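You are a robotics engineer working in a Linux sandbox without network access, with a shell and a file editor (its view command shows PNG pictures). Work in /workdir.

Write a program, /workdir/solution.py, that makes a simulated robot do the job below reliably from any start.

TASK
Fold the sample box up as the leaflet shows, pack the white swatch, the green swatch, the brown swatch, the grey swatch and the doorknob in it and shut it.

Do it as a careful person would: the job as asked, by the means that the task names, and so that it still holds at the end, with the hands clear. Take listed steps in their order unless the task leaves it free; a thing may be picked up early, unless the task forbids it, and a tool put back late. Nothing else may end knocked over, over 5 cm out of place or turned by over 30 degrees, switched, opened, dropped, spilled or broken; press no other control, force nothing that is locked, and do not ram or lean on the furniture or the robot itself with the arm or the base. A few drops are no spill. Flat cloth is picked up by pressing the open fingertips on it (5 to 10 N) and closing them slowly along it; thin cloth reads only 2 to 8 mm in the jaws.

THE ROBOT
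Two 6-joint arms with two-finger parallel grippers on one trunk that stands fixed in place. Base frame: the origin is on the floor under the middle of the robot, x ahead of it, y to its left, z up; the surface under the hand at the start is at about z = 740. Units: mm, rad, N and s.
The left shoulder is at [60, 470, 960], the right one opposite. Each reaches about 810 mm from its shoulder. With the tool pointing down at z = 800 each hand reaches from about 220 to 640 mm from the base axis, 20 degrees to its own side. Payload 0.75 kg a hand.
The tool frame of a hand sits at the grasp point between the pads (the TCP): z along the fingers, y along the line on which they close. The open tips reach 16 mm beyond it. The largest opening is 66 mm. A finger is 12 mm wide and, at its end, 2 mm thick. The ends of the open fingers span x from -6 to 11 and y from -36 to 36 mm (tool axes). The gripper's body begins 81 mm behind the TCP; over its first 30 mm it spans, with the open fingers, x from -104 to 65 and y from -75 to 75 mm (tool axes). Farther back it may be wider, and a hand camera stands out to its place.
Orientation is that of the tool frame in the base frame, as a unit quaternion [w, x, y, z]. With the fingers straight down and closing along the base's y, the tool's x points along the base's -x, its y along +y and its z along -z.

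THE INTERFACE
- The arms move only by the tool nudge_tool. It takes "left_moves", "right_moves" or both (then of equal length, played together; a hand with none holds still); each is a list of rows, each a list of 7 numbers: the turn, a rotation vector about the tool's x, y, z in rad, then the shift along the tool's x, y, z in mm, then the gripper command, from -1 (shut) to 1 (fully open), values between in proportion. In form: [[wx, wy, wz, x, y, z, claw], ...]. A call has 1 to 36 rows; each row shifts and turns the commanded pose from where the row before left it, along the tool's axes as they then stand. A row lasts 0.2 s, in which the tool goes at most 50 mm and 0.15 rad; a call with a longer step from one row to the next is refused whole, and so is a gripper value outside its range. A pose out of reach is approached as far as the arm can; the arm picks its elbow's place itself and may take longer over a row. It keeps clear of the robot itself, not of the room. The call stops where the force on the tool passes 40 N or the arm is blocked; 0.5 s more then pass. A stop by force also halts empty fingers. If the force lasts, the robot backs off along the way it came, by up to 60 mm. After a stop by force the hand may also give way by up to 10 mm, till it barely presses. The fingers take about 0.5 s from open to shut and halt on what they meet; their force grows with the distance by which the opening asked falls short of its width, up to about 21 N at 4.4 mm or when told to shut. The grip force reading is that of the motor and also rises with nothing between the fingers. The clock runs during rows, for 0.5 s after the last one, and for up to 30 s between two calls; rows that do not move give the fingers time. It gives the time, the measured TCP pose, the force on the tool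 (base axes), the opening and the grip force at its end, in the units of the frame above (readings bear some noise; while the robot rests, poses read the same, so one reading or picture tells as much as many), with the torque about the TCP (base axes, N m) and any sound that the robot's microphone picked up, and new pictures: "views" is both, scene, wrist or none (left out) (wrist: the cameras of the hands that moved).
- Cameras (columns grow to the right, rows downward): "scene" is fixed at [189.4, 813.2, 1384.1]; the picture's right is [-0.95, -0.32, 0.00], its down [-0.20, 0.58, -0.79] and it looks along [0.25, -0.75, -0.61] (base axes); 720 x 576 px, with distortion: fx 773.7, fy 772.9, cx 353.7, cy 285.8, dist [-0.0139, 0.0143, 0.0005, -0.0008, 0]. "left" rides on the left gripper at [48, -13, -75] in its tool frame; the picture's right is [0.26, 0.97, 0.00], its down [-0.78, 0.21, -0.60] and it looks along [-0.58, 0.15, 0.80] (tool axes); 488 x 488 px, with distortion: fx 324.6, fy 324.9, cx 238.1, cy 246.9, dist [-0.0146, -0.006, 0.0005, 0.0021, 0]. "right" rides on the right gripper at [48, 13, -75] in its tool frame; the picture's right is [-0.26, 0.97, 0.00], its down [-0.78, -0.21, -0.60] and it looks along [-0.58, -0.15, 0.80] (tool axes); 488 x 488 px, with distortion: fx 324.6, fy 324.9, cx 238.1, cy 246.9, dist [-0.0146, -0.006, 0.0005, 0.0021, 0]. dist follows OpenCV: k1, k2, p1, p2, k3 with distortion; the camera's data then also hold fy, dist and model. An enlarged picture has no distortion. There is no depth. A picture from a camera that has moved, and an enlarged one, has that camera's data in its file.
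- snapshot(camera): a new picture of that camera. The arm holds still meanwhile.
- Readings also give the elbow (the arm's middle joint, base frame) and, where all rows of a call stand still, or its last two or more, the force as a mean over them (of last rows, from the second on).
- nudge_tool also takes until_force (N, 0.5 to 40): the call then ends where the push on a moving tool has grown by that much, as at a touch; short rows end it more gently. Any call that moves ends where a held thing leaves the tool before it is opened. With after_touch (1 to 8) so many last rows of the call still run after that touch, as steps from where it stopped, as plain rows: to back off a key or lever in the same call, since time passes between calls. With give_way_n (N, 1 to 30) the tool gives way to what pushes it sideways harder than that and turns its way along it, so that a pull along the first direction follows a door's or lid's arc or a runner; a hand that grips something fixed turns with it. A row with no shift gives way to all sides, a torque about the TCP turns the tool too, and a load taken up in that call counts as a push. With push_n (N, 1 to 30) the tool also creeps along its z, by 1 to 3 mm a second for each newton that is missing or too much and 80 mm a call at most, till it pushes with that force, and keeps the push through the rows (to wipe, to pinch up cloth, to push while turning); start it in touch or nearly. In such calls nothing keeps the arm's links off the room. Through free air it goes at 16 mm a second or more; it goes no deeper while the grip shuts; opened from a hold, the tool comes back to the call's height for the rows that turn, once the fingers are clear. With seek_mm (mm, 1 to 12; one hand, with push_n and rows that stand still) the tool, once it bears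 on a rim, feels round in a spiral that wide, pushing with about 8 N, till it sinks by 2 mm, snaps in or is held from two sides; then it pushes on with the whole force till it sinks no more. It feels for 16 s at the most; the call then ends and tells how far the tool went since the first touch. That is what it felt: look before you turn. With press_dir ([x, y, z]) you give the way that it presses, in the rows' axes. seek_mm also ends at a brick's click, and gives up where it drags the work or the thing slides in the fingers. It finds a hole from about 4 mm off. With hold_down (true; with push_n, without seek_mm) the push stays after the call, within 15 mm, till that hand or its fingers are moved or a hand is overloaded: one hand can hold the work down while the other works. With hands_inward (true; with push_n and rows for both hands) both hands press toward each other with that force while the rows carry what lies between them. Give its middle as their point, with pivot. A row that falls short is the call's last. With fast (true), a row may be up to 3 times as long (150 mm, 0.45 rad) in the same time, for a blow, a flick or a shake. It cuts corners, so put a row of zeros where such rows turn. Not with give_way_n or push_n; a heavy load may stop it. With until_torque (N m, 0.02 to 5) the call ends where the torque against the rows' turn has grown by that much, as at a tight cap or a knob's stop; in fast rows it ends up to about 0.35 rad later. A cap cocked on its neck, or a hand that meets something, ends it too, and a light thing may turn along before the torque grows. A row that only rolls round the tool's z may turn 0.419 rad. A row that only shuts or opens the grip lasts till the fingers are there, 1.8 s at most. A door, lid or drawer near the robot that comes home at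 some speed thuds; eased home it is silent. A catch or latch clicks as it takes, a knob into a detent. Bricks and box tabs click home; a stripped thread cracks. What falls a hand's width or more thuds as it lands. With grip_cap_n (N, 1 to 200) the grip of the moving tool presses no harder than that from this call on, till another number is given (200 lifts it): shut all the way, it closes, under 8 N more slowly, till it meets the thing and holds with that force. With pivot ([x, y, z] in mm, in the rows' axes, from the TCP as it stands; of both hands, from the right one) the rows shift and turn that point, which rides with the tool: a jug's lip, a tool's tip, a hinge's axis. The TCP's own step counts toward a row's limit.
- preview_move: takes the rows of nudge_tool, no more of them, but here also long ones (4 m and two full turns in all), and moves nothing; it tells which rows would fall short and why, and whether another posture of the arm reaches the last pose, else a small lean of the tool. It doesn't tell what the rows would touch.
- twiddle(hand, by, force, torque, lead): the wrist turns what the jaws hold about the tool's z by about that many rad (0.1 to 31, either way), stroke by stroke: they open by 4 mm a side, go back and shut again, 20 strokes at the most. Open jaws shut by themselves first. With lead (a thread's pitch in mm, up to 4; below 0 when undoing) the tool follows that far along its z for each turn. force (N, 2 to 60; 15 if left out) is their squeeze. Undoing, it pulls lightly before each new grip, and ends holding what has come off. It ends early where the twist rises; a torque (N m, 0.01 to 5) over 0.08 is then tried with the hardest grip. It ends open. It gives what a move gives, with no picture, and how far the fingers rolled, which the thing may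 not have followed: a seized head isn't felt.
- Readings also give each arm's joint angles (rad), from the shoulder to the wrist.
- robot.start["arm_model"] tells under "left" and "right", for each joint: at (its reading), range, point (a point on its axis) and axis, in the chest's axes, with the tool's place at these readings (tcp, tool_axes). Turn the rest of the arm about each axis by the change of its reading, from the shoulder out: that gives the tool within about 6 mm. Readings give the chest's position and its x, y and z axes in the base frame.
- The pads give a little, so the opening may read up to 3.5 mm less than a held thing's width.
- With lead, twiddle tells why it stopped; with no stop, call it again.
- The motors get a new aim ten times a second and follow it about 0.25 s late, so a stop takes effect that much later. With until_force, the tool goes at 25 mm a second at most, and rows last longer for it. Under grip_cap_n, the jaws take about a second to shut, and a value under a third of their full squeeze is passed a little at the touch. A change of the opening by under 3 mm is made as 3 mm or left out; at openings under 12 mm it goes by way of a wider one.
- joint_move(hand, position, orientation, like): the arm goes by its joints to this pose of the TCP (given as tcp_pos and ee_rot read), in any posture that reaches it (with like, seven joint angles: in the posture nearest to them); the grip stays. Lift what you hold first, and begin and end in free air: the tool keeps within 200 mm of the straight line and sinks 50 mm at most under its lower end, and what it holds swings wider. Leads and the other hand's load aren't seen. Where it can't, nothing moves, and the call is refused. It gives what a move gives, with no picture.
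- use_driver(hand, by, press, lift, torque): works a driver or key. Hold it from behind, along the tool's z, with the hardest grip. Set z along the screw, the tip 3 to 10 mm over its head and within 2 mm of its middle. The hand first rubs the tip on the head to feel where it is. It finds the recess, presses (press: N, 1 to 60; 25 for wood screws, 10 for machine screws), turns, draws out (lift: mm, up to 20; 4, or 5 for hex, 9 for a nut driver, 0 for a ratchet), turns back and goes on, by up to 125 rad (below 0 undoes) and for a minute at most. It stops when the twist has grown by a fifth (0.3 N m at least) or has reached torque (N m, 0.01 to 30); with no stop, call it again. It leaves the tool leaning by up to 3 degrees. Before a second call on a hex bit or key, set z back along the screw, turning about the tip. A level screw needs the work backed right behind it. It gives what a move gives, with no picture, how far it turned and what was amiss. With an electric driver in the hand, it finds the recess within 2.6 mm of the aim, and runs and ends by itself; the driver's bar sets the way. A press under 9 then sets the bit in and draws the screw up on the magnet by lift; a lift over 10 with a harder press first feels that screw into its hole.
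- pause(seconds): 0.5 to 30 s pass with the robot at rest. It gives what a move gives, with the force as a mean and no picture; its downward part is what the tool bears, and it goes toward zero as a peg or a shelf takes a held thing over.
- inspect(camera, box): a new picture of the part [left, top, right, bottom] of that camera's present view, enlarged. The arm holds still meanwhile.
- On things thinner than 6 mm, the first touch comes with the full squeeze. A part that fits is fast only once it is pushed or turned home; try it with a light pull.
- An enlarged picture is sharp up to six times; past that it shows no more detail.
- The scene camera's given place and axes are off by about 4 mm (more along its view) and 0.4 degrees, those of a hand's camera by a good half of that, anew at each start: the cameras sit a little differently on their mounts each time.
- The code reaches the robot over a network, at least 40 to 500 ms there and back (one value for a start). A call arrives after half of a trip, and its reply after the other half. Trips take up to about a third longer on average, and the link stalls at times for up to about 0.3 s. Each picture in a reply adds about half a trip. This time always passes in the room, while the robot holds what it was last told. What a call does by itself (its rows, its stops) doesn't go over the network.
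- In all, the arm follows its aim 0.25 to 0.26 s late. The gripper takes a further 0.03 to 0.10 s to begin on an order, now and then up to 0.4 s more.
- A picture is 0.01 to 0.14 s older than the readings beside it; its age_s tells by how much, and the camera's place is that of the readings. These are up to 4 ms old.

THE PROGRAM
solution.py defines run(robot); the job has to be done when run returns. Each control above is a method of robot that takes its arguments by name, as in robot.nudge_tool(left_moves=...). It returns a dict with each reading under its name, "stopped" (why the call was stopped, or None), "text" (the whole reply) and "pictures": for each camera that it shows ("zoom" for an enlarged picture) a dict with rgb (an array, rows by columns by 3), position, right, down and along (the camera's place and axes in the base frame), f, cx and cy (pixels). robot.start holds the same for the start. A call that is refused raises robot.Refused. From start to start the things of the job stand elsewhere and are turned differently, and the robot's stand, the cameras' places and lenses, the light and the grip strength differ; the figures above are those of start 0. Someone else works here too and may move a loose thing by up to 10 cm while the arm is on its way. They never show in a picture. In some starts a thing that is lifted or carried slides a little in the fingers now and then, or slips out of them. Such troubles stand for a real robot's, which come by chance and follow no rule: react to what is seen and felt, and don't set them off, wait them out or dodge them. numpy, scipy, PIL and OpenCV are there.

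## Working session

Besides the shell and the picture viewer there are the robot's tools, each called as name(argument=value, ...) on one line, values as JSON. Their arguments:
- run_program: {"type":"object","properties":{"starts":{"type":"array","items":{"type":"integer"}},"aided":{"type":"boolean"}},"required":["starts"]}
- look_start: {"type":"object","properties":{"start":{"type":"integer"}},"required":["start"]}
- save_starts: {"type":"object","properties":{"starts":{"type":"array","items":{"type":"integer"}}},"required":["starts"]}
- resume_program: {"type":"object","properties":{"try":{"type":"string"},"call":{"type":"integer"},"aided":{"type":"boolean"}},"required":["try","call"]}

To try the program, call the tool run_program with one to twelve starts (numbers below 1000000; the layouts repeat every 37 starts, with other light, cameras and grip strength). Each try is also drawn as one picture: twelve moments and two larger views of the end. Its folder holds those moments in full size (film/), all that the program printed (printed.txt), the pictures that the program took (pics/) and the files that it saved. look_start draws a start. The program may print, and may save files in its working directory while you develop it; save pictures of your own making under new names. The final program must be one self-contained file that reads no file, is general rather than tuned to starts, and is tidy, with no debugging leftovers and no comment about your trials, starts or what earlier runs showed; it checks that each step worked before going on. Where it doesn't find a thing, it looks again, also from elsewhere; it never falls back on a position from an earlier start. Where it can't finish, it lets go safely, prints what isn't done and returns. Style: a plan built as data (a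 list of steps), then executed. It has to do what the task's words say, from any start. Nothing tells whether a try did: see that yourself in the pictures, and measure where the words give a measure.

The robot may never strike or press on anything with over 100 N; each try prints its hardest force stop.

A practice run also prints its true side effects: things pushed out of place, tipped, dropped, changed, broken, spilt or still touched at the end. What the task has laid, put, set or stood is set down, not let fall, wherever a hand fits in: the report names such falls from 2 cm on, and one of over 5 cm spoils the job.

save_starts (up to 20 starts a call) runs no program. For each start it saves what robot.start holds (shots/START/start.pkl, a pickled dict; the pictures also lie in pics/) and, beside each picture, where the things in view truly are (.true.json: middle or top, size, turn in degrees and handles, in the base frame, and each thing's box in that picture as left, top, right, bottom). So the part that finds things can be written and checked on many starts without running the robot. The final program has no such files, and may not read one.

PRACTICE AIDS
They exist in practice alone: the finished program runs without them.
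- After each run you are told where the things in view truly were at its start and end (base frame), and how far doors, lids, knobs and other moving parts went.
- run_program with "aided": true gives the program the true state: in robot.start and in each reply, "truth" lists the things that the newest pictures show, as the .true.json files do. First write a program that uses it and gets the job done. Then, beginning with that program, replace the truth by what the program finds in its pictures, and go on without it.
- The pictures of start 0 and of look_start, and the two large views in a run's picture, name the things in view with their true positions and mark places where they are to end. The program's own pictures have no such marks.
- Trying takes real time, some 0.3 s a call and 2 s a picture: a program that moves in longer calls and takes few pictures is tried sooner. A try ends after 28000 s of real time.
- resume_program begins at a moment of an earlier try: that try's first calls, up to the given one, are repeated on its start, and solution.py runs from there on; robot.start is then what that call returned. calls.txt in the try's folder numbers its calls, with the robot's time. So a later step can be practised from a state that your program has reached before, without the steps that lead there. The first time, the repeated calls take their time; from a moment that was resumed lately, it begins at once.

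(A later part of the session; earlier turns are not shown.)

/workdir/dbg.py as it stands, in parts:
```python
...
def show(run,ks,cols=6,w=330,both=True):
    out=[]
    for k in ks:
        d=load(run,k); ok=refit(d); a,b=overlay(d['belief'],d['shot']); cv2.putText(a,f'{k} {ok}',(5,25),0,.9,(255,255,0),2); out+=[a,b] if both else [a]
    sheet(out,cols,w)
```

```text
truly, parts that move: sample box back wall turns from 90 (shut) to 0 (open) degrees: -0 at the start, -0.4 to 0.1 on the way, -0 at the end; sample box lid turns from 90 (shut) to 0 (open) degrees: 0 at the start, 0 to 0.3 on the way, 0 at the end; sample box right back ear turns from 90 (shut) to 0 (open) degrees: 0 at the start, 0 to 0 on the way, -0 at the end; sample box right lid wing turns from 90 (shut) to 0 (open) degrees: 0 at the start, 0 to 0.1 on the way, 0.1 at the end; sample box inner wall turns from 90 (shut) to 0 (open) degrees: -0 at the start, -0 to -0 on the way, 0 at the end; sample box wall top turns from 90 (shut) to 0 (open) degrees: -0 at the start, -0 to -0 on the way, 0 at the end; sample box left back ear turns from 90 (shut) to 0 (open) degrees: 0 at the start, 0 to 0.4 on the way, 0.3 at the end; sample box right side turns from 90 (shut) to 0 (open) degrees: 0 at the start, 0 to 128.2 on the way, 73 at the end
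Trying to see that the doorknob is out of the way: the doorknob is not where it was.
Trying to raise the far side wall: the far side does not stay up.
Trying to raise the far side wall: the far side does not stay up.
Trying to turn in the far front ear: the fingers have missed the card.
Trying to turn in the far front ear: the fingers have missed the card.

start 103: the program ran to its end; ended at 1222 s after 608 calls; force stops 2, the hardest at 45 N; side effects: sample box is still touched; sample box front is still touched; sample box inner is still touched; picture: runs/068_start103/film.png
truly, at the start (base frame, mm): sample box middle [411.0, 111.0, 742.0], turned -166.0 degrees; white swatch middle [497.0, 421.0, 749.0], turned -105.0 degrees; sample box inside top [411.0, 110.0, 743.0], turned -166.0 degrees; green swatch middle [329.0, 390.0, 749.0], turned 69.0 degrees; brown swatch middle [656.0, 357.0, 749.0], turned 49.0 degrees; grey swatch middle [562.0, -332.0, 749.0], turned 155.0 degrees; doorknob middle [399.0, -375.0, 751.0], turned 89.0 degrees; sample box right lid wing middle [350.0, -144.0, 741.0], turned to 0.0 degrees (shut 90.0, open 0.0); sample box right back ear middle [312.0, -34.0, 742.0], turned to 0.0 degrees (shut 90.0, open 0.0); sample box lid middle [467.0, -111.0, 741.0], turned to 0.0 degrees (shut 90.0, open 0.0); sample box back wall middle [440.0, -2.0, 742.0], turned to -0.0 degrees (shut 90.0, open 0.0); sample box wall top middle [375.0, 253.0, 741.0], turned to 0.0 degrees (shut 90.0, open 0.0); sample box inner wall middle [368.0, 280.0, 741.0], turned to 0.0 degrees (shut 90.0, open 0.0); sample box front wall middle [382.0, 225.0, 741.0], turned to 0.0 degrees (shut 90.0, open 0.0); sample box right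 front ear middle [254.0, 193.0, 742.0], turned to 0.0 degrees (shut 90.0, open 0.0); sample box right side middle [283.0, 79.0, 742.0], turned to -0.0 degrees (shut 90.0, open 0.0)
truly, at the end (base frame, mm): sample box middle [386.0, 57.0, 743.0], turned -180.0 degrees; white swatch middle [497.0, 421.0, 749.0], turned -105.0 degrees; sample box inside top [386.0, 55.0, 744.0], turned -180.0 degrees; green swatch middle [318.0, 403.0, 749.0], turned 91.0 degrees; brown swatch middle [656.0, 357.0, 749.0], turned 49.0 degrees; grey swatch middle [411.0, -477.0, 749.0], turned 46.0 degrees; doorknob middle [564.0, -384.0, 751.0], turned -135.0 degrees; sample box front wall middle [385.0, 148.0, 769.0], turned to 90.0 degrees (shut 90.0, open 0.0); sample box inner wall middle [385.0, 136.0, 777.0], turned to 127.7 degrees (shut 90.0, open 0.0); sample box wall top middle [385.0, 146.0, 798.0], turned to 32.5 degrees (shut 90.0, open 0.0); sample box left back ear middle [465.0, -31.0, 768.0], turned to 90.2 degrees (shut 90.0, open 0.0); sample box left side middle [493.0, 57.0, 768.0], turned to 88.5 degrees (shut 90.0, open 0.0); sample box back wall middle [387.0, -61.0, 741.0], turned to 0.7 degrees (shut 90.0, open 0.0); sample box right back ear middle [308.0, -32.0, 768.0], turned to 90.6 degrees (shut 90.0, open 0.0); sample box right side middle [278.0, 55.0, 768.0], turned to 88.5 degrees (shut 90.0, open 0.0); sample box lid middle [387.0, -173.0, 741.0], turned to -0.0 degrees (shut 90.0, open 0.0)
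truly, parts that move: sample box right lid wing turns from 90 (shut) to 0 (open) degrees: 0 at the start, 0 to 0.1 on the way, 0.1 at the end; sample box right back ear turns from 90 (shut) to 0 (open) degrees: 0 at the start, -0.2 to 155.4 on the way, 90.6 at the end; sample box lid turns from 90 (shut) to 0 (open) degrees: 0 at the start, -0.2 to 0.2 on the way, -0 at the end; sample box back wall turns from 90 (shut) to 0 (open) degrees: -0 at the start, -0.7 to 1.4 on the way, 0.7 at the end; sample box wall top turns from 90 (shut) to 0 (open) degrees: 0 at the start, -0.1 to 59.1 on the way, 32.5 at the end; sample box inner wall turns from 90 (shut) to 0 (open) degrees: 0 at the start, 0 to 127.7 on the way, 127.7 at the end; sample box front wall turns from 90 (shut) to 0 (open) degrees: 0 at the start, -0.8 to 90.7 on the way, 90 at the end; sample box right front ear turns from 90 (shut) to 0 (open) degrees: 0 at the start, -0.2 to 132.5 on the way, 89.6 at the end
Trying to crease the top of the front wall: the left hand met something hard.
Trying to raise the front wall and lock it over the ears: the front wall has sprung open.
Trying to raise the front wall and lock it over the ears: the front wall has sprung open.
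Trying to raise the front wall and lock it over the ears: the left hand met something hard.
Trying to raise the front wall and lock it over the ears: the tabs have not reached their slots.

start 104: the program ran to its end; ended at 1592 s after 797 calls; force stops 1, the hardest at 40 N; side effects: none; picture: runs/068_start104/film.png
truly, at the start (base frame, mm): sample box middle [448.0, -37.0, 741.0], turned -160.0 degrees; white swatch middle [361.0, 353.0, 749.0], turned 9.0 degrees; sample box inside top [449.0, -39.0, 743.0], turned -160.0 degrees; green swatch middle [527.0, 242.0, 749.0], turned -61.0 degrees; brown swatch middle [646.0, 315.0, 749.0], turned 52.0 degrees; grey swatch middle [436.0, -438.0, 749.0], turned 150.0 degrees; doorknob middle [338.0, -450.0, 751.0], turned -80.0 degrees; sample box inner wall middle [389.0, 127.0, 741.0], turned to -0.0 degrees (shut 90.0, open 0.0); sample box wall top middle [398.0, 100.0, 741.0], turned to -0.0 degrees (shut 90.0, open 0.0); sample box front wall middle [408.0, 73.0, 741.0], turned to -0.0 degrees (shut 90.0, open 0.0); sample box right lid wing middle [413.0, -298.0, 741.0], turned to 0.0 degrees (shut 90.0, open 0.0); sample box right back ear middle [364.0, -192.0, 741.0], turned to 0.0 degrees (shut 90.0, open 0.0); sample box lid middle [526.0, -253.0, 741.0], turned to 0.0 degrees (shut 90.0, open 0.0); sample box back wall middle [488.0, -147.0, 741.0], turned to -0.0 degrees (shut 90.0, open 0.0); sample box left front ear middle [532.0, 118.0, 741.0], turned to -0.0 degrees (shut 90.0, open 0.0); sample box right front ear middle [284.0, 28.0, 741.0], turned to -0.0 degrees (shut 90.0, open 0.0)
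truly, at the end (base frame, mm): sample box middle [401.0, -25.0, 741.0], turned -179.0 degrees; white swatch middle [448.0, 8.0, 752.0], turned -178.0 degrees; sample box inside top [401.0, -27.0, 743.0], turned -179.0 degrees; green swatch middle [357.0, 15.0, 752.0], turned -179.0 degrees; brown swatch middle [346.0, -54.0, 752.0], turned -86.0 degrees; grey swatch middle [431.0, -58.0, 752.0], turned 179.0 degrees; doorknob middle [372.0, -428.0, 751.0], turned -80.0 degrees; sample box lid flap middle [404.0, -308.0, 874.0], turned to 69.0 degrees (shut 90.0, open 0.0); sample box lid middle [403.0, -236.0, 811.0], turned to -1.3 degrees (shut 90.0, open 0.0); sample box right lid wing middle [303.0, -230.0, 829.0], turned to 95.0 degrees (shut 90.0, open 0.0); sample box inner wall middle [400.0, 83.0, 795.0], turned to 56.1 degrees (shut 90.0, open 0.0); sample box wall top middle [400.0, 105.0, 778.0], turned to 51.7 degrees (shut 90.0, open 0.0); sample box left lid wing middle [504.0, -228.0, 830.0], turned to 94.0 degrees (shut 90.0, open 0.0); sample box right front ear middle [316.0, 69.0, 772.0], turned to 76.9 degrees (shut 90.0, open 0.0); sample box front wall middle [400.0, 86.0, 758.0], turned to 40.5 degrees (shut 90.0, open 0.0); sample box left front ear middle [486.0, 70.0, 774.0], turned to 76.4 degrees (shut 90.0, open 0.0)
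truly, parts that move: sample box inner wall turns from 90 (shut) to 0 (open) degrees: -0 at the start, -1.3 to 109.4 on the way, 56.1 at the end; sample box wall top turns from 90 (shut) to 0 (open) degrees: -0 at the start, -0.1 to 110.3 on the way, 51.7 at the end; sample box front wall turns from 90 (shut) to 0 (open) degrees: -0 at the start, -0.9 to 90.6 on the way, 40.5 at the end; sample box right lid wing turns from 90 (shut) to 0 (open) degrees: 0 at the start, 0 to 163.7 on the way, 95 at the end; sample box right back ear turns from 90 (shut) to 0 (open) degrees: 0 at the start, -0.9 to 154.6 on the way, 90.1 at the end; sample box lid turns from 90 (shut) to 0 (open) degrees: 0 at the start, -1.3 to 10.2 on the way, -1.3 at the end; sample box back wall turns from 90 (shut) to 0 (open) degrees: -0 at the start, -0.9 to 31.3 on the way, 30.9 at the end; sample box left front ear turns from 90 (shut) to 0 (open) degrees: -0 at the start, -0 to 133 on the way, 76.4 at the end
Trying to raise the far side wall: the left hand did not get where it was sent.
Trying to crease the top of the front wall: the left hand met something hard.
Trying to pack the doorknob: there is no way to carry the doorknob.
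Trying to pack the doorknob: there is no way to carry the doorknob.
Trying to pack the doorknob: there is no way to carry the doorknob.

start 105: the program ran to its end; ended at 1181 s after 535 calls; force stops 3, the hardest at 40 N; side effects: sample box is still touched; sample box front is still touched; sample box inner is still touched; sample box right side is still touched; picture: runs/068_start105/film.png
truly, at the start (base frame, mm): sample box middle [395.0, 64.0, 741.0], turned -177.0 degrees; white swatch middle [476.0, 490.0, 749.0], turned 22.0 degrees; sample box inside top [395.0, 63.0, 743.0], turned -177.0 degrees; green swatch middle [428.0, 370.0, 749.0], turned 55.0 degrees; brown swatch middle [636.0, 372.0, 749.0], turned -41.0 degrees; grey swatch middle [668.0, -317.0, 749.0], turned 16.0 degrees; doorknob middle [357.0, -382.0, 751.0], turned 17.0 degrees; sample box inner wall middle [385.0, 238.0, 741.0], turned to -0.0 degrees (shut 90.0, open 0.0); sample box back wall middle [402.0, -53.0, 741.0], turned to -0.0 degrees (shut 90.0, open 0.0); sample box right back ear middle [270.0, -60.0, 741.0], turned to 0.0 degrees (shut 90.0, open 0.0); sample box wall top middle [386.0, 210.0, 741.0], turned to -0.0 degrees (shut 90.0, open 0.0); sample box front wall middle [388.0, 181.0, 741.0], turned to -0.0 degrees (shut 90.0, open 0.0); sample box lid middle [408.0, -165.0, 741.0], turned to 0.0 degrees (shut 90.0, open 0.0); sample box right lid wing middle [287.0, -175.0, 741.0], turned to 0.0 degrees (shut 90.0, open 0.0); sample box right side middle [263.0, 56.0, 741.0], turned to 0.0 degrees (shut 90.0, open 0.0); sample box left front ear middle [520.0, 189.0, 741.0], turned to -0.0 degrees (shut 90.0, open 0.0)
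truly, at the end (base frame, mm): sample box middle [389.0, 47.0, 741.0], turned 180.0 degrees; white swatch middle [476.0, 490.0, 749.0], turned 22.0 degrees; sample box inside top [389.0, 45.0, 743.0], turned 180.0 degrees; green swatch middle [407.0, 400.0, 749.0], turned 0.0 degrees; grey swatch middle [668.0, -317.0, 749.0], turned 16.0 degrees; doorknob middle [405.0, -428.0, 751.0], turned 8.0 degrees; sample box right side middle [281.0, 47.0, 767.0], turned to 88.6 degrees (shut 90.0, open 0.0); sample box inner wall middle [389.0, 115.0, 787.0], turned to 102.5 degrees (shut 90.0, open 0.0); sample box wall top middle [389.0, 138.0, 796.0], turned to 16.9 degrees (shut 90.0, open 0.0); sample box right back ear middle [309.0, -41.0, 768.0], turned to 90.9 degrees (shut 90.0, open 0.0); sample box front wall middle [389.0, 139.0, 767.0], turned to 89.3 degrees (shut 90.0, open 0.0); sample box left side middle [499.0, 46.0, 767.0], turned to 82.1 degrees (shut 90.0, open 0.0); sample box back wall middle [388.0, -71.0, 741.0], turned to 0.0 degrees (shut 90.0, open 0.0); sample box left back ear middle [470.0, -42.0, 771.0], turned to 90.5 degrees (shut 90.0, open 0.0); sample box right lid wing middle [265.0, -185.0, 742.0], turned to 0.0 degrees (shut 90.0, open 0.0); sample box lid middle [387.0, -183.0, 741.0], turned to -0.0 degrees (shut 90.0, open 0.0)
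truly, parts that move: sample box inner wall turns from 90 (shut) to 0 (open) degrees: -0 at the start, -0 to 103.9 on the way, 102.5 at the end; sample box back wall turns from 90 (shut) to 0 (open) degrees: -0 at the start, -1 to 0.2 on the way, 0 at the end; sample box right back ear turns from 90 (shut) to 0 (open) degrees: 0 at the start, -1.3 to 155.1 on the way, 90.9 at the end; sample box wall top turns from 90 (shut) to 0 (open) degrees: -0 at the start, -0.1 to 24 on the way, 16.9 at the end; sample box front wall turns from 90 (shut) to 0 (open) degrees: -0 at the start, -0.9 to 94.4 on the way, 89.3 at the end; sample box lid turns from 90 (shut) to 0 (open) degrees: 0 at the start, 0 to 0.2 on the way, -0 at the end; sample box right lid wing turns from 90 (shut) to 0 (open) degrees: 0 at the start, 0 to 0 on the way, 0 at the end; sample box right side turns from 90 (shut) to 0 (open) degrees: 0 at the start, 0 to 135 on the way, 88.6 at the end
Trying to see that the doorknob is out of the way: something slipped out of the right hand.
Trying to raise the front wall and lock it over the ears: the left hand met something hard.
Trying to raise the front wall and lock it over the ears: the left hand met something hard.
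Trying to raise the front wall and lock it over the ears: the left hand did not get where it was sent.
Trying to raise the front wall and lock it over the ears: the left hand met something hard.

start 106: the program ran to its end; ended at 1556 s after 760 calls; force stops 0; side effects: none; picture: runs/068_start106/film.png
truly, at the start (base frame, mm): sample box middle [395.0, 26.0, 741.0], turned 163.0 degrees; white swatch middle [417.0, 339.0, 749.0], turned -98.0 degrees; sample box inside top [394.0, 24.0, 743.0], turned 163.0 degrees; green swatch middle [586.0, 224.0, 749.0], turned -74.0 degrees; brown swatch middle [659.0, 382.0, 749.0], turned -87.0 degrees; grey swatch middle [376.0, -442.0, 749.0], turned 142.0 degrees; doorknob middle [559.0, -306.0, 751.0], turned -173.0 degrees; sample box inner wall middle [445.0, 193.0, 741.0], turned to -0.0 degrees (shut 90.0, open 0.0); sample box wall top middle [437.0, 166.0, 741.0], turned to -0.0 degrees (shut 90.0, open 0.0); sample box front wall middle [428.0, 138.0, 741.0], turned to -0.0 degrees (shut 90.0, open 0.0); sample box right front ear middle [302.0, 176.0, 741.0], turned to -0.0 degrees (shut 90.0, open 0.0); sample box left front ear middle [555.0, 100.0, 741.0], turned to -0.0 degrees (shut 90.0, open 0.0); sample box right back ear middle [235.0, -48.0, 741.0], turned to 0.0 degrees (shut 90.0, open 0.0); sample box right side middle [268.0, 63.0, 741.0], turned to 0.0 degrees (shut 90.0, open 0.0); sample box back wall middle [361.0, -87.0, 741.0], turned to -0.0 degrees (shut 90.0, open 0.0); sample box right lid wing middle [211.0, -162.0, 741.0], turned to 0.0 degrees (shut 90.0, open 0.0)
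truly, at the end (base frame, mm): sample box back wall middle [402.0, -107.0, 767.0], turned to 90.0 degrees (shut 90.0, open 0.0); sample box wall top middle [405.0, 73.0, 793.0], turned to 82.7 degrees (shut 90.0, open 0.0); sample box front wall middle [405.0, 76.0, 767.0], turned to 89.5 degrees (shut 90.0, open 0.0); sample box inner wall middle [405.0, 69.0, 768.0], turned to 96.5 degrees (shut 90.0, open 0.0); sample box lid flap middle [405.0, 66.0, 770.0], turned to 89.8 degrees (shut 90.0, open 0.0); sample box right lid wing middle [303.0, -16.0, 772.0], turned to 95.6 degrees (shut 90.0, open 0.0); sample box lid middle [403.0, -21.0, 792.0], turned to 90.4 degrees (shut 90.0, open 0.0); sample box right side middle [297.0, -14.0, 767.0], turned to 89.8 degrees (shut 90.0, open 0.0)
truly, parts that move: sample box inner wall turns from 90 (shut) to 0 (open) degrees: -0 at the start, -1.2 to 109.2 on the way, 96.5 at the end; sample box wall top turns from 90 (shut) to 0 (open) degrees: -0 at the start, -0.1 to 104.8 on the way, 82.7 at the end; sample box front wall turns from 90 (shut) to 0 (open) degrees: -0 at the start, -1.5 to 90.6 on the way, 89.5 at the end; sample box right front ear turns from 90 (shut) to 0 (open) degrees: -0 at the start, -2.8 to 132.4 on the way, 89.6 at the end; sample box left front ear turns from 90 (shut) to 0 (open) degrees: -0 at the start, -1 to 133.3 on the way, 89.6 at the end; sample box right back ear turns from 90 (shut) to 0 (open) degrees: 0 at the start, -2.8 to 154.2 on the way, 90 at the end; sample box right side turns from 90 (shut) to 0 (open) degrees: 0 at the start, 0 to 135.2 on the way, 89.8 at the end; sample box back wall turns from 90 (shut) to 0 (open) degrees: -0 at the start, -0.6 to 90.5 on the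 way, 90 at the end
Trying to see that the doorknob is out of the way: the doorknob is not where it was.
The box is folded, packed and shut.

start 107: the program ran to its end; ended at 504 s after 286 calls; force stops 0; side effects: none; picture: runs/068_start107/film.png
truly, at the start (base frame, mm): sample box middle [388.0, 37.0, 741.0], turned -171.0 degrees; white swatch middle [672.0, 368.0, 749.0], turned -178.0 degrees; sample box inside top [388.0, 35.0, 743.0], turned -171.0 degrees; green swatch middle [566.0, 364.0, 749.0], turned 152.0 degrees; brown swatch middle [421.0, 309.0, 749.0], turned -107.0 degrees; grey swatch middle [317.0, -422.0, 749.0], turned -95.0 degrees; doorknob middle [281.0, -298.0, 751.0], turned 8.0 degrees; sample box wall top middle [364.0, 181.0, 741.0], turned to -0.0 degrees (shut 90.0, open 0.0); sample box front wall middle [368.0, 153.0, 741.0], turned to -0.0 degrees (shut 90.0, open 0.0); sample box inner wall middle [359.0, 209.0, 741.0], turned to -0.0 degrees (shut 90.0, open 0.0); sample box right front ear middle [238.0, 131.0, 741.0], turned to -0.0 degrees (shut 90.0, open 0.0); sample box right back ear middle [277.0, -100.0, 741.0], turned to 0.0 degrees (shut 90.0, open 0.0); sample box right side middle [257.0, 15.0, 741.0], turned to 0.0 degrees (shut 90.0, open 0.0); sample box back wall middle [407.0, -79.0, 741.0], turned to -0.0 degrees (shut 90.0, open 0.0); sample box left front ear middle [499.0, 175.0, 741.0], turned to -0.0 degrees (shut 90.0, open 0.0); sample box right lid wing middle [306.0, -212.0, 741.0], turned to 0.0 degrees (shut 90.0, open 0.0)
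truly, at the end (base frame, mm): sample box middle [388.0, 37.0, 741.0], turned -171.0 degrees; white swatch middle [672.0, 368.0, 749.0], turned -178.0 degrees; green swatch middle [566.0, 364.0, 749.0], turned 152.0 degrees; brown swatch middle [421.0, 309.0, 749.0], turned -107.0 degrees; grey swatch middle [317.0, -422.0, 749.0], turned -95.0 degrees; doorknob middle [281.0, -298.0, 751.0], turned 8.0 degrees; sample box left front ear middle [499.0, 175.0, 741.0], turned to -0.0 degrees (shut 90.0, open 0.0); sample box left lid wing middle [546.0, -172.0, 741.0], turned to 0.0 degrees (shut 90.0, open 0.0); sample box lid flap middle [443.0, -295.0, 741.0], turned to 0.0 degrees (shut 90.0, open 0.0); sample box lid middle [425.0, -189.0, 741.0], turned to 0.0 degrees (shut 90.0, open 0.0); sample box left side middle [518.0, 59.0, 741.0], turned to 0.0 degrees (shut 90.0, open 0.0); sample box wall top middle [364.0, 181.0, 741.0], turned to -0.0 degrees (shut 90.0, open 0.0); sample box inner wall middle [359.0, 209.0, 741.0], turned to -0.0 degrees (shut 90.0, open 0.0); sample box front wall middle [368.0, 153.0, 741.0], turned to -0.0 degrees (shut 90.0, open 0.0); sample box left back ear middle [537.0, -56.0, 741.0], turned to 0.0 degrees (shut 90.0, open 0.0); sample box back wall middle [407.0, -79.0, 741.0], turned to -0.0 degrees (shut 90.0, open 0.0)
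truly, parts that move: sample box wall top turns from 90 (shut) to 0 (open) degrees: -0 at the start, -0 to -0 on the way, -0 at the end; sample box front wall turns from 90 (shut) to 0 (open) degrees: -0 at the start, -0 to -0 on the way, -0 at the end; sample box inner wall turns from 90 (shut) to 0 (open) degrees: -0 at the start, -0 to -0 on the way, -0 at the end; sample box right front ear turns from 90 (shut) to 0 (open) degrees: -0 at the start, -0 to -0 on the way, -0 at the end; sample box right back ear turns from 90 (shut) to 0 (open) degrees: 0 at the start, 0 to 0 on the way, 0 at the end; sample box right side turns from 90 (shut) to 0 (open) degrees: 0 at the start, 0 to 0 on the way, 0 at the end; sample box back wall turns from 90 (shut) to 0 (open) degrees: -0 at the start, -0 to -0 on the way, -0 at the end; sample box left front ear turns from 90 (shut) to 0 (open) degrees: -0 at the start, -0 to -0 on the way, -0 at the end
Trying to see that the white swatch is out of the way: the white swatch is nowhere to be seen.
Trying to see that the white swatch is out of the way: the white swatch is nowhere to be seen.
Trying to see that the white swatch is out of the way: the white swatch is nowhere to be seen.
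Trying to see that the white swatch is out of the way: the white swatch is nowhere to be seen.
Trying to see that the white swatch is out of the way: the white swatch is nowhere to be seen.

start 108: the program ran to its end; ended at 232 s after 100 calls; force stops 0; side effects: none; picture: runs/068_start108/film.png
truly, at the start (base frame, mm): sample box middle [457.0, 18.0, 741.0], turned 177.0 degrees; white swatch middle [334.0, 261.0, 749.0], turned -87.0 degrees; sample box inside top [457.0, 16.0, 743.0], turned 177.0 degrees; green swatch middle [496.0, 405.0, 749.0], turned -99.0 degrees; brown swatch middle [658.0, 277.0, 749.0], turned 65.0 degrees; grey swatch middle [611.0, -372.0, 749.0], turned 151.0 degrees; doorknob middle [365.0, -435.0, 751.0], turned 76.0 degrees; sample box back wall middle [451.0, -99.0, 741.0], turned to -0.0 degrees (shut 90.0, open 0.0); sample box right back ear middle [319.0, -92.0, 741.0], turned to 0.0 degrees (shut 90.0, open 0.0); sample box lid middle [445.0, -211.0, 741.0], turned to 0.0 degrees (shut 90.0, open 0.0); sample box right lid wing middle [323.0, -208.0, 741.0], turned to 0.0 degrees (shut 90.0, open 0.0); sample box right front ear middle [331.0, 142.0, 741.0], turned to -0.0 degrees (shut 90.0, open 0.0); sample box right side middle [325.0, 24.0, 741.0], turned to 0.0 degrees (shut 90.0, open 0.0); sample box wall top middle [464.0, 164.0, 741.0], turned to -0.0 degrees (shut 90.0, open 0.0); sample box inner wall middle [465.0, 192.0, 741.0], turned to -0.0 degrees (shut 90.0, open 0.0); sample box front wall middle [462.0, 135.0, 741.0], turned to -0.0 degrees (shut 90.0, open 0.0)
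truly, at the end (base frame, mm): sample box middle [457.0, 18.0, 741.0], turned 177.0 degrees; white swatch middle [334.0, 261.0, 749.0], turned -87.0 degrees; sample box inside top [457.0, 16.0, 743.0], turned 177.0 degrees; green swatch middle [496.0, 405.0, 749.0], turned -99.0 degrees; brown swatch middle [658.0, 277.0, 749.0], turned 65.0 degrees; grey swatch middle [611.0, -372.0, 749.0], turned 151.0 degrees; doorknob middle [365.0, -435.0, 751.0], turned 76.0 degrees; sample box lid flap middle [440.0, -319.0, 741.0], turned to 0.0 degrees (shut 90.0, open 0.0); sample box right lid wing middle [323.0, -208.0, 741.0], turned to 0.0 degrees (shut 90.0, open 0.0); sample box lid middle [445.0, -211.0, 741.0], turned to 0.0 degrees (shut 90.0, open 0.0); sample box right front ear middle [331.0, 142.0, 741.0], turned to -0.0 degrees (shut 90.0, open 0.0); sample box inner wall middle [465.0, 192.0, 741.0], turned to -0.0 degrees (shut 90.0, open 0.0); sample box wall top middle [464.0, 164.0, 741.0], turned to -0.0 degrees (shut 90.0, open 0.0); sample box right back ear middle [319.0, -92.0, 741.0], turned to 0.0 degrees (shut 90.0, open 0.0); sample box front wall middle [462.0, 135.0, 741.0], turned to -0.0 degrees (shut 90.0, open 0.0); sample box back wall middle [451.0, -99.0, 741.0], turned to -0.0 degrees (shut 90.0, open 0.0)
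truly, parts that move: sample box back wall turns from 90 (shut) to 0 (open) degrees: -0 at the start, -0 to -0 on the way, -0 at the end; sample box right back ear turns from 90 (shut) to 0 (open) degrees: 0 at the start, 0 to 0 on the way, 0 at the end; sample box lid turns from 90 (shut) to 0 (open) degrees: 0 at the start, 0 to 0 on the way, 0 at the end; sample box right lid wing turns from 90 (shut) to 0 (open) degrees: 0 at the start, 0 to 0 on the way, 0 at the end; sample box right front ear turns from 90 (shut) to 0 (open) degrees: -0 at the start, -0 to -0 on the way, -0 at the end; sample box right side turns from 90 (shut) to 0 (open) degrees: 0 at the start, 0 to 0 on the way, 0 at the end; sample box wall top turns from 90 (shut) to 0 (open) degrees: -0 at the start, -0 to -0 on the way, -0 at the end; sample box inner wall turns from 90 (shut) to 0 (open) degrees: -0 at the start, -0 to -0 on the way, -0 at the end
Trying to find the blank and gauge the arms: the pictures of the blank do not agree.
Trying to find the blank and gauge the arms: the pictures of the blank do not agree.
Trying to find the blank and gauge the arms: the pictures of the blank do not agree.
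Trying to find the blank and gauge the arms: the pictures of the blank do not agree.
Trying to find the blank and gauge the arms: the pictures of the blank do not agree.

start 109: the program ran to its end; ended at 1740 s after 781 calls; force stops 0; side effects: none; picture: runs/068_start109/film.png
truly, at the start (base frame, mm): sample box middle [390.0, 63.0, 741.0], turned -159.0 degrees; white swatch middle [381.0, 388.0, 749.0], turned 134.0 degrees; sample box inside top [390.0, 62.0, 743.0], turned -159.0 degrees; green swatch middle [543.0, 454.0, 749.0], turned -50.0 degrees; brown swatch middle [631.0, 229.0, 749.0], turned -10.0 degrees; grey swatch middle [409.0, -404.0, 749.0], turned 4.0 degrees; doorknob middle [332.0, -356.0, 751.0], turned -74.0 degrees; sample box front wall middle [348.0, 173.0, 741.0], turned to -0.0 degrees (shut 90.0, open 0.0); sample box wall top middle [338.0, 200.0, 741.0], turned to -0.0 degrees (shut 90.0, open 0.0); sample box inner wall middle [328.0, 227.0, 741.0], turned to -0.0 degrees (shut 90.0, open 0.0); sample box left front ear middle [472.0, 220.0, 741.0], turned to -0.0 degrees (shut 90.0, open 0.0); sample box right front ear middle [225.0, 127.0, 741.0], turned to -0.0 degrees (shut 90.0, open 0.0); sample box left side middle [513.0, 110.0, 741.0], turned to 0.0 degrees (shut 90.0, open 0.0); sample box right side middle [266.0, 17.0, 741.0], turned to 0.0 degrees (shut 90.0, open 0.0); sample box right back ear middle [307.0, -93.0, 741.0], turned to 0.0 degrees (shut 90.0, open 0.0); sample box back wall middle [431.0, -47.0, 741.0], turned to -0.0 degrees (shut 90.0, open 0.0)
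truly, at the end (base frame, mm): sample box right back ear middle [331.0, -100.0, 767.0], turned to 89.6 degrees (shut 90.0, open 0.0); sample box back wall middle [409.0, -102.0, 767.0], turned to 89.9 degrees (shut 90.0, open 0.0); sample box wall top middle [406.0, 78.0, 793.0], turned to 85.8 degrees (shut 90.0, open 0.0); sample box front wall middle [406.0, 82.0, 767.0], turned to 89.5 degrees (shut 90.0, open 0.0); sample box inner wall middle [407.0, 75.0, 768.0], turned to 93.4 degrees (shut 90.0, open 0.0); sample box lid flap middle [407.0, 71.0, 771.0], turned to 89.9 degrees (shut 90.0, open 0.0); sample box right lid wing middle [308.0, -13.0, 772.0], turned to 96.3 degrees (shut 90.0, open 0.0); sample box lid middle [408.0, -15.0, 792.0], turned to 90.3 degrees (shut 90.0, open 0.0); sample box right side middle [301.0, -12.0, 767.0], turned to 89.2 degrees (shut 90.0, open 0.0)
truly, parts that move: sample box front wall turns from 90 (shut) to 0 (open) degrees: -0 at the start, -2.3 to 92.1 on the way, 89.5 at the end; sample box wall top turns from 90 (shut) to 0 (open) degrees: -0 at the start, -0.1 to 115.7 on the way, 85.8 at the end; sample box inner wall turns from 90 (shut) to 0 (open) degrees: -0 at the start, -1.6 to 109.3 on the way, 93.4 at the end; sample box left front ear turns from 90 (shut) to 0 (open) degrees: -0 at the start, -0 to 132.1 on the way, 89.6 at the end; sample box right front ear turns from 90 (shut) to 0 (open) degrees: -0 at the start, -0.9 to 132.7 on the way, 89.6 at the end; sample box left side turns from 90 (shut) to 0 (open) degrees: 0 at the start, 0 to 128.3 on the way, 89.2 at the end; sample box right side turns from 90 (shut) to 0 (open) degrees: 0 at the start, 0 to 132.6 on the way, 89.2 at the end; sample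 box right back ear turns from 90 (shut) to 0 (open) degrees: 0 at the start, -0.9 to 154.5 on the way, 89.6 at the end
Trying to raise the front wall and lock it over the ears: the front wall does not come upright.
The box is folded, packed and shut.

start 110: the program ran to its end; ended at 1130 s after 506 calls; force stops 1, the hardest at 40 N; side effects: sample box is still touched; sample box inner is still touched; sample box right side is still touched; picture: runs/068_start110/film.png
truly, at the start (base frame, mm): sample box middle [423.0, -11.0, 741.0], turned -179.0 degrees; white swatch middle [409.0, 431.0, 749.0], turned 152.0 degrees; sample box inside top [423.0, -12.0, 743.0], turned -179.0 degrees; green swatch middle [584.0, 244.0, 749.0], turned -168.0 degrees; brown swatch middle [571.0, 351.0, 749.0], turned -80.0 degrees; grey swatch middle [350.0, -461.0, 749.0], turned 91.0 degrees; doorknob middle [489.0, -433.0, 751.0], turned 86.0 degrees; sample box right back ear middle [293.0, -131.0, 741.0], turned to 0.0 degrees (shut 90.0, open 0.0); sample box inner wall middle [418.0, 164.0, 741.0], turned to -0.0 degrees (shut 90.0, open 0.0); sample box wall top middle [419.0, 135.0, 741.0], turned to -0.0 degrees (shut 90.0, open 0.0); sample box back wall middle [425.0, -128.0, 741.0], turned to -0.0 degrees (shut 90.0, open 0.0); sample box right lid wing middle [306.0, -246.0, 741.0], turned to 0.0 degrees (shut 90.0, open 0.0); sample box right side middle [290.0, -14.0, 741.0], turned to 0.0 degrees (shut 90.0, open 0.0); sample box front wall middle [420.0, 107.0, 741.0], turned to -0.0 degrees (shut 90.0, open 0.0); sample box left front ear middle [552.0, 110.0, 741.0], turned to -0.0 degrees (shut 90.0, open 0.0); sample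 box lid middle [428.0, -240.0, 741.0], turned to 0.0 degrees (shut 90.0, open 0.0)
truly, at the end (base frame, mm): sample box middle [382.0, 45.0, 741.0], turned -180.0 degrees; white swatch middle [409.0, 431.0, 749.0], turned 152.0 degrees; green swatch middle [285.0, 384.0, 749.0], turned 45.0 degrees; brown swatch middle [571.0, 351.0, 749.0], turned -80.0 degrees; grey swatch middle [350.0, -461.0, 749.0], turned 91.0 degrees; doorknob middle [489.0, -433.0, 751.0], turned 86.0 degrees; sample box right side middle [275.0, 44.0, 767.0], turned to 88.4 degrees (shut 90.0, open 0.0); sample box right back ear middle [304.0, -43.0, 768.0], turned to 91.0 degrees (shut 90.0, open 0.0); sample box inner wall middle [382.0, 114.0, 782.0], turned to 108.9 degrees (shut 90.0, open 0.0); sample box wall top middle [382.0, 134.0, 796.0], turned to 21.7 degrees (shut 90.0, open 0.0); sample box left side middle [491.0, 45.0, 767.0], turned to 83.3 degrees (shut 90.0, open 0.0); sample box back wall middle [383.0, -73.0, 741.0], turned to 0.0 degrees (shut 90.0, open 0.0); sample box left back ear middle [464.0, -43.0, 770.0], turned to 90.5 degrees (shut 90.0, open 0.0); sample box right lid wing middle [261.0, -189.0, 742.0], turned to 0.0 degrees (shut 90.0, open 0.0); sample box lid middle [383.0, -185.0, 742.0], turned to -0.0 degrees (shut 90.0, open 0.0); sample box left lid wing middle [505.0, -187.0, 742.0], turned to 0.2 degrees (shut 90.0, open 0.0)
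truly, parts that move: sample box right back ear turns from 90 (shut) to 0 (open) degrees: 0 at the start, 0 to 155.4 on the way, 91 at the end; sample box inner wall turns from 90 (shut) to 0 (open) degrees: -0 at the start, -0 to 108.9 on the way, 108.9 at the end; sample box wall top turns from 90 (shut) to 0 (open) degrees: -0 at the start, -0.1 to 23.2 on the way, 21.7 at the end; sample box back wall turns from 90 (shut) to 0 (open) degrees: -0 at the start, -0.5 to 0.5 on the way, 0 at the end; sample box right lid wing turns from 90 (shut) to 0 (open) degrees: 0 at the start, 0 to 0 on the way, 0 at the end; sample box right side turns from 90 (shut) to 0 (open) degrees: 0 at the start, 0 to 134.1 on the way, 88.4 at the end; sample box front wall turns from 90 (shut) to 0 (open) degrees: -0 at the start, -2.2 to 93.1 on the way, 90.6 at the end; sample box left front ear turns from 90 (shut) to 0 (open) degrees: -0 at the start, -0 to 145.6 on the way, 91.2 at the end
Trying to raise the first side wall: the right arm cannot follow its path.
Trying to raise the front wall and lock it over the ears: the left hand did not get where it was sent.
Trying to raise the front wall and lock it over the ears: the left hand met something hard.
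Trying to raise the front wall and lock it over the ears: the left hand did not get where it was sent.
Trying to raise the front wall and lock it over the ears: the left hand did not get where it was sent.

start 111: the program ran to its end; ended at 1438 s after 697 calls; force stops 0; side effects: none; picture: runs/068_start111/film.png
truly, at the start (base frame, mm): sample box middle [403.0, 48.0, 741.0], turned 162.0 degrees; white swatch middle [587.0, 275.0, 749.0], turned 50.0 degrees; sample box inside top [402.0, 47.0, 743.0], turned 162.0 degrees; green swatch middle [374.0, 354.0, 749.0], turned -99.0 degrees; brown swatch middle [550.0, 411.0, 749.0], turned 48.0 degrees; grey swatch middle [320.0, -428.0, 749.0], turned -66.0 degrees; doorknob middle [465.0, -490.0, 751.0], turned -36.0 degrees; sample box inner wall middle [456.0, 214.0, 741.0], turned to -0.0 degrees (shut 90.0, open 0.0); sample box wall top middle [447.0, 187.0, 741.0], turned to -0.0 degrees (shut 90.0, open 0.0); sample box front wall middle [439.0, 160.0, 741.0], turned to -0.0 degrees (shut 90.0, open 0.0); sample box right front ear middle [313.0, 200.0, 741.0], turned to -0.0 degrees (shut 90.0, open 0.0); sample box lid middle [333.0, -170.0, 741.0], turned to 0.0 degrees (shut 90.0, open 0.0); sample box back wall middle [367.0, -63.0, 741.0], turned to -0.0 degrees (shut 90.0, open 0.0); sample box right lid wing middle [216.0, -136.0, 741.0], turned to 0.0 degrees (shut 90.0, open 0.0); sample box right back ear middle [241.0, -23.0, 741.0], turned to 0.0 degrees (shut 90.0, open 0.0); sample box lid flap middle [300.0, -273.0, 741.0], turned to 0.0 degrees (shut 90.0, open 0.0)
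truly, at the end (base frame, mm): sample box middle [396.0, -11.0, 741.0], turned 180.0 degrees; sample box right back ear middle [317.0, -99.0, 767.0], turned to 89.6 degrees (shut 90.0, open 0.0); sample box back wall middle [395.0, -103.0, 767.0], turned to 87.5 degrees (shut 90.0, open 0.0); sample box wall top middle [396.0, 78.0, 792.0], turned to 90.6 degrees (shut 90.0, open 0.0); sample box front wall middle [396.0, 81.0, 767.0], turned to 89.4 degrees (shut 90.0, open 0.0); sample box lid flap middle [396.0, 70.0, 775.0], turned to 88.1 degrees (shut 90.0, open 0.0); sample box inner wall middle [396.0, 74.0, 767.0], turned to 88.6 degrees (shut 90.0, open 0.0); sample box right lid wing middle [296.0, -14.0, 774.0], turned to 96.0 degrees (shut 90.0, open 0.0); sample box lid middle [396.0, -18.0, 794.0], turned to 91.4 degrees (shut 90.0, open 0.0); sample box right side middle [289.0, -10.0, 767.0], turned to 89.2 degrees (shut 90.0, open 0.0)
truly, parts that move: sample box inner wall turns from 90 (shut) to 0 (open) degrees: -0 at the start, -1.5 to 109.3 on the way, 88.6 at the end; sample box wall top turns from 90 (shut) to 0 (open) degrees: -0 at the start, -0.1 to 109.1 on the way, 90.6 at the end; sample box front wall turns from 90 (shut) to 0 (open) degrees: -0 at the start, -0.4 to 90.7 on the way, 89.4 at the end; sample box right front ear turns from 90 (shut) to 0 (open) degrees: -0 at the start, -1.4 to 132.1 on the way, 89.6 at the end; sample box lid turns from 90 (shut) to 0 (open) degrees: 0 at the start, -0.8 to 91.4 on the way, 91.4 at the end; sample box back wall turns from 90 (shut) to 0 (open) degrees: -0 at the start, -0.7 to 90.5 on the way, 87.5 at the end; sample box right lid wing turns from 90 (shut) to 0 (open) degrees: 0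 at the start, 0 to 164.7 on the way, 96 at the end; sample box right back ear turns from 90 (shut) to 0 (open) degrees: 0 at the start, -1.4 to 154.1 on the way, 89.6 at the end
Trying to raise the first side wall: the left arm cannot follow its path.
The box is folded, packed and shut.
```

```bash
cd /workdir; cat runs/068_start108/log.txt | cut -c1-160 | head -60; cat dbg.py
```

```text
== 0 find the blank and gauge the arms t0 c0 box(457,18,-3,t0) 
    see#0 s ok n124 w0 [4.5 6.2 0.5] 
   choice view:1116<gauge:2062 l (20, 0, 330) c1
   travel:1067<view:1117 l c2 tip[-40. 113. 218.] e[-0.  1. -3.] w66.0 f[-10.   7.  -2.] box(457,18,-3,t0)  
    see#1 l none n0 w5 [4.5 6.2 0.5] 
   choice view:1116<gauge:2062 l (0, -90, 230) c0
   travel:1067<view:1117 l c4 tip[-95. 110. 132.] e[ 2. -0.  2.] w66.0 f[ 8. -6. -1.]  
    see#2 l NO n0 w22 [4.5 6.2 0.5] 
   choice view:1116<gauge:2062 l (25, 90, 250) c0
   travel:1067<view:1117 l c6 tip[ 47. 104. 140.] e[-1. -1. -2.] w66.0 f[-4.  4.  2.]  
    see#3 l NO n0 w66 [4.5 6.2 0.5] 
   choice view:1116<gauge:2062 l (25, 0, 200) c0
   travel:1067<view:1117 l c8 tip[-46. 157.  99.] e[-2.  0.  1.] w66.0 f[ 9. -7. -3.]  
    see#4 l NO n0 w14 [4.5 6.2 0.5] 
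   travel:1067<park:1071 l c10 tip[-191.  344.  222.] e[-0.  0. -3.] w66.0 f[ 7. -2.  1.]  
   choice view:1116<gauge:2062 r (10, 0, 330) c0
   travel:1067<view:1117 r c11 tip[  -9. -199.  229.] e[ 1. -2. -2.] w66.0 f[-12.  -9.  -4.]  
    see#5 r ok n74 w0 [2.  2.4 0.5] 
   choice view:1116<gauge:2062 r (0, 90, 230) c0
   travel:1067<view:1117 r c13 tip[ -99. -221.  133.] e[-0. -0.  1.] w66.0 f[ 8.  6. -2.]  
    see#6 r ok n72 w0 [ 1.1 -1.   0.5] 
   choice view:1116<gauge:2062 r (25, -90, 250) c0
   travel:1067<view:1117 r c16 tip[  49. -213.  143.] e[ 0.  2. -1.] w66.0 f[-5. -4.  1.]  
    see#7 r ok n96 w0 [1.  3.7 0.4] 
   choice view:1116<gauge:2062 r (25, 0, 200) c0
   travel:1067<view:1117 r c18 tip[ -47. -269.   98.] e[-2.  0. -0.] w66.0 f[ 5.  5. -3.]  
    see#8 r ok n64 w0 [1.3 3.6 0.4] 
   travel:1067<park:1071 r c20 tip[-153. -404.  225.] e[1. 1. 0.] w66.0 f[6. 4. 1.]  
    see#9 s ok n124 w0 [2.5 3.7 0.4] 
    see#10 l none n0 w4 [2.5 3.7 0.4] 
    see#11 l NO n0 w22 [2.5 3.7 0.4] 
    see#12 l NO n0 w61 [2.5 3.7 0.4] 
    see#13 l NO n0 w14 [2.5 3.7 0.4] 
    see#14 r ok n76 w0 [2.2 2.7 0.4] 
    see#15 r ok n72 w0 [-0.2  5.3  0.2] 
    see#16 r ok n96 w0 [1.6 3.8 0.4] 
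    see#17 r ok n63 w0 [2.  3.6 0.4] 
!!! Trying to find the blank and gauge the arms: the pictures of the blank do not agree. gauge:2069<carry_out:2115 c20
    see#18 s ok n173 w0 [ 1.9 -0.6  0.4] 
   choice view:1116<gauge:2062 l (20, 0, 330) c1
   travel:1067<view:1117 l c22 tip[-41. 108. 222.] e[-2. -4.  0.] w66.0 f[-9.  9. -4.]  
    see#19 l NO n0 w19 [ 1.9 -0.6  0.4] 
   choice view:1116<gauge:2062 l (0, -90, 230) c0
   travel:1067<view:1117 l c24 tip[-97. 113. 132.] e[-0.  3.  1.] w66.0 f[ 9. -7. -2.]  
    see#20 l NO n0 w30 [ 1.9 -0.6  0.4] 
   choice view:1116<gauge:2062 l (25, 90, 250) c0
   travel:1067<view:1117 l c26 tip[ 49. 103. 142.] e[ 2. -2.  1.] w66.0 f[-4.  5.  1.]  
    see#21 l NO n0 w58 [ 1.9 -0.6  0.4] 
   choice view:1116<gauge:2062 l (25, 0, 200) c0
   travel:1067<view:1117 l c28 tip[-46. 158.  98.] e[-2.  0.  0.] w66.0 f[ 8. -9. -4.]  
    see#22 l NO n0 w27 [ 1.9 -0.6  0.4] 
   travel:1067<park:1071 l c30 tip[-187.  350.  227.] e[ 2. -0.  2.] w66.0 f[ 6. -3.  1.]  
   choice view:1116<gauge:2062 r (10, 0, 330) c0
   travel:1067<view:1117 r c31 tip[  -9. -200.  230.] e[ 0. -2. -1.] w66.0 f[-11.  -8.  -4.]  
    see#23 r ok n83 w0 [3.7 0.4 0.5] 
   choice view:1116<gauge:2062 r (0, 90, 230) c0
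   travel:1067<view:1117 r c33 tip[-100. -221.  133.] e[-1. -1.  1.] w66.0 f[ 8.  4. -2.]  
    see#24 r ok n74 w0 [1.6 1.3 0.4] 
   choice view:1116<gauge:2062 r (25, -90, 250) c0
   travel:1067<view:1117 r c36 tip[  50. -215.  145.] e[2. 1. 1.] w66.0 f[-7. -6. -0.]  
from sol import *
import json,pickle,glob
np.set_printoptions(precision=1,suppress=True,linewidth=200)
def overlay(B,shot,change=None,gain=1):
    change=np.zeros(9+len(HINGES)) if change is None else change
    cam,box=B.camera(shot)@from_twist(change),B.box(change[6:])
    mask,pts,nrm,own,tol=outline_of(box,shot,cam)
    im=np.clip(shot.rgb*gain,0,255).astype('u1').copy()
    c=np.nan_to_num(np.clip(B.cardness(shot),-1.5,1.5)); im2=np.dstack([128+c*80,128-c*80,128+0*c]).astype('u1').copy()
    for p in shot.pixels(pts):
        if np.isfinite(p).all() and abs(p).max()<5000:
            for I in (im,im2): cv2.circle(I,tuple(np.round(p).astype(int)),1,(255,255,255) if I is im2 else (255,0,255),-1)
    return im,im2
def sheet(ims,cols,w,name='/tmp/a.png'):
    ims=[cv2.resize(i,(w,int(w*i.shape[0]/i.shape[1])),interpolation=cv2.INTER_AREA) for i in ims]; H=max(i.shape[0] for i in ims)
    ims=[np.pad(i,((0,H-i.shape[0]),(0,0),(0,0))) for i in ims]
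    while len(ims)%cols: ims.append(ims[0]*0)
    cv2.imwrite(name,np.vstack([np.hstack(ims[k:k+cols]) for k in range(0,len(ims),cols)])[...,::-1])
def start(s):
    st=pickle.load(open(f'shots/{s}/start.pkl','rb')); tr={}
    for f in glob.glob(f'shots/{s}/pics/*.true.json'):
        j=json.load(open(f)); j=j if isinstance(j,list) else j.get('things',j)
        for t in j: tr[t['name']]=t
    return st,tr
from harness import fat_shot
from harness import relink
def load(run,k):
    d=pickle.load(open(glob.glob(f'runs/{run}*/rec/%03d.pkl'%k)[0],'rb')); d["shot"]=fat_shot(d["shot"]); relink(d["belief"]); return d
def refit(d):
    B=d['belief']; ok=B.see(d['shot'],*d['extra']) if d['kind']=='see' else None; return ok
def show(run,ks,cols=6,w=330,both=True):
    out=[]
    for k in ks:
        d=load(run,k); ok=refit(d); a,b=overlay(d['belief'],d['shot']); cv2.putText(a,f'{k} {ok}',(5,25),0,.9,(255,255,0),2); out+=[a,b] if both else [a]
    sheet(out,cols,w)
```

```bash
cd /workdir && for d in runs/068_start*; do echo $d $(tail -1 $d/log.txt | cut -c1-40) $(stat -c %y $d/log.txt | cut -c12-19) $(stat -c %y $d/film.png | cut -c12-19); done; python3 - <<'E'
from dbg import *
show('068_start108',[1,3,5,7],cols=4,w=380)
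E
```

```text
runs/068_start100 == end t1576 c725 real 1829 box(406,-17, 14:49:07 00:00:00
runs/068_start101 == end t1586 c810 real 1944 box(403,-4,0 14:51:01 00:00:00
runs/068_start102 == end t875 c404 real 872 box(401,70,10, 14:32:59 00:00:00
runs/068_start103 == end t1222 c608 real 1543 box(386,57,0 14:44:38 00:00:00
runs/068_start104 == end t1592 c797 real 1827 box(401,-25, 14:48:55 00:00:00
runs/068_start105 == end t1180 c535 real 1400 box(389,47,0 14:41:46 00:00:00
runs/068_start106 == end t1556 c760 real 1887 box(403,-16, 14:50:19 00:00:00
runs/068_start107 == end t504 c286 real 531 box(388,37,9,t 14:27:43 00:00:00
runs/068_start108 == end t232 c100 real 223 box(457,18,-3, 14:22:23 00:00:00
runs/068_start109 == end t1740 c781 real 2101 box(408,-10, 14:53:26 00:00:00
runs/068_start110 == end t1130 c506 real 1356 box(382,45,0 14:41:30 00:00:00
runs/068_start111 == end t1438 c697 real 1697 box(396,-11, 14:46:59 00:00:00
```

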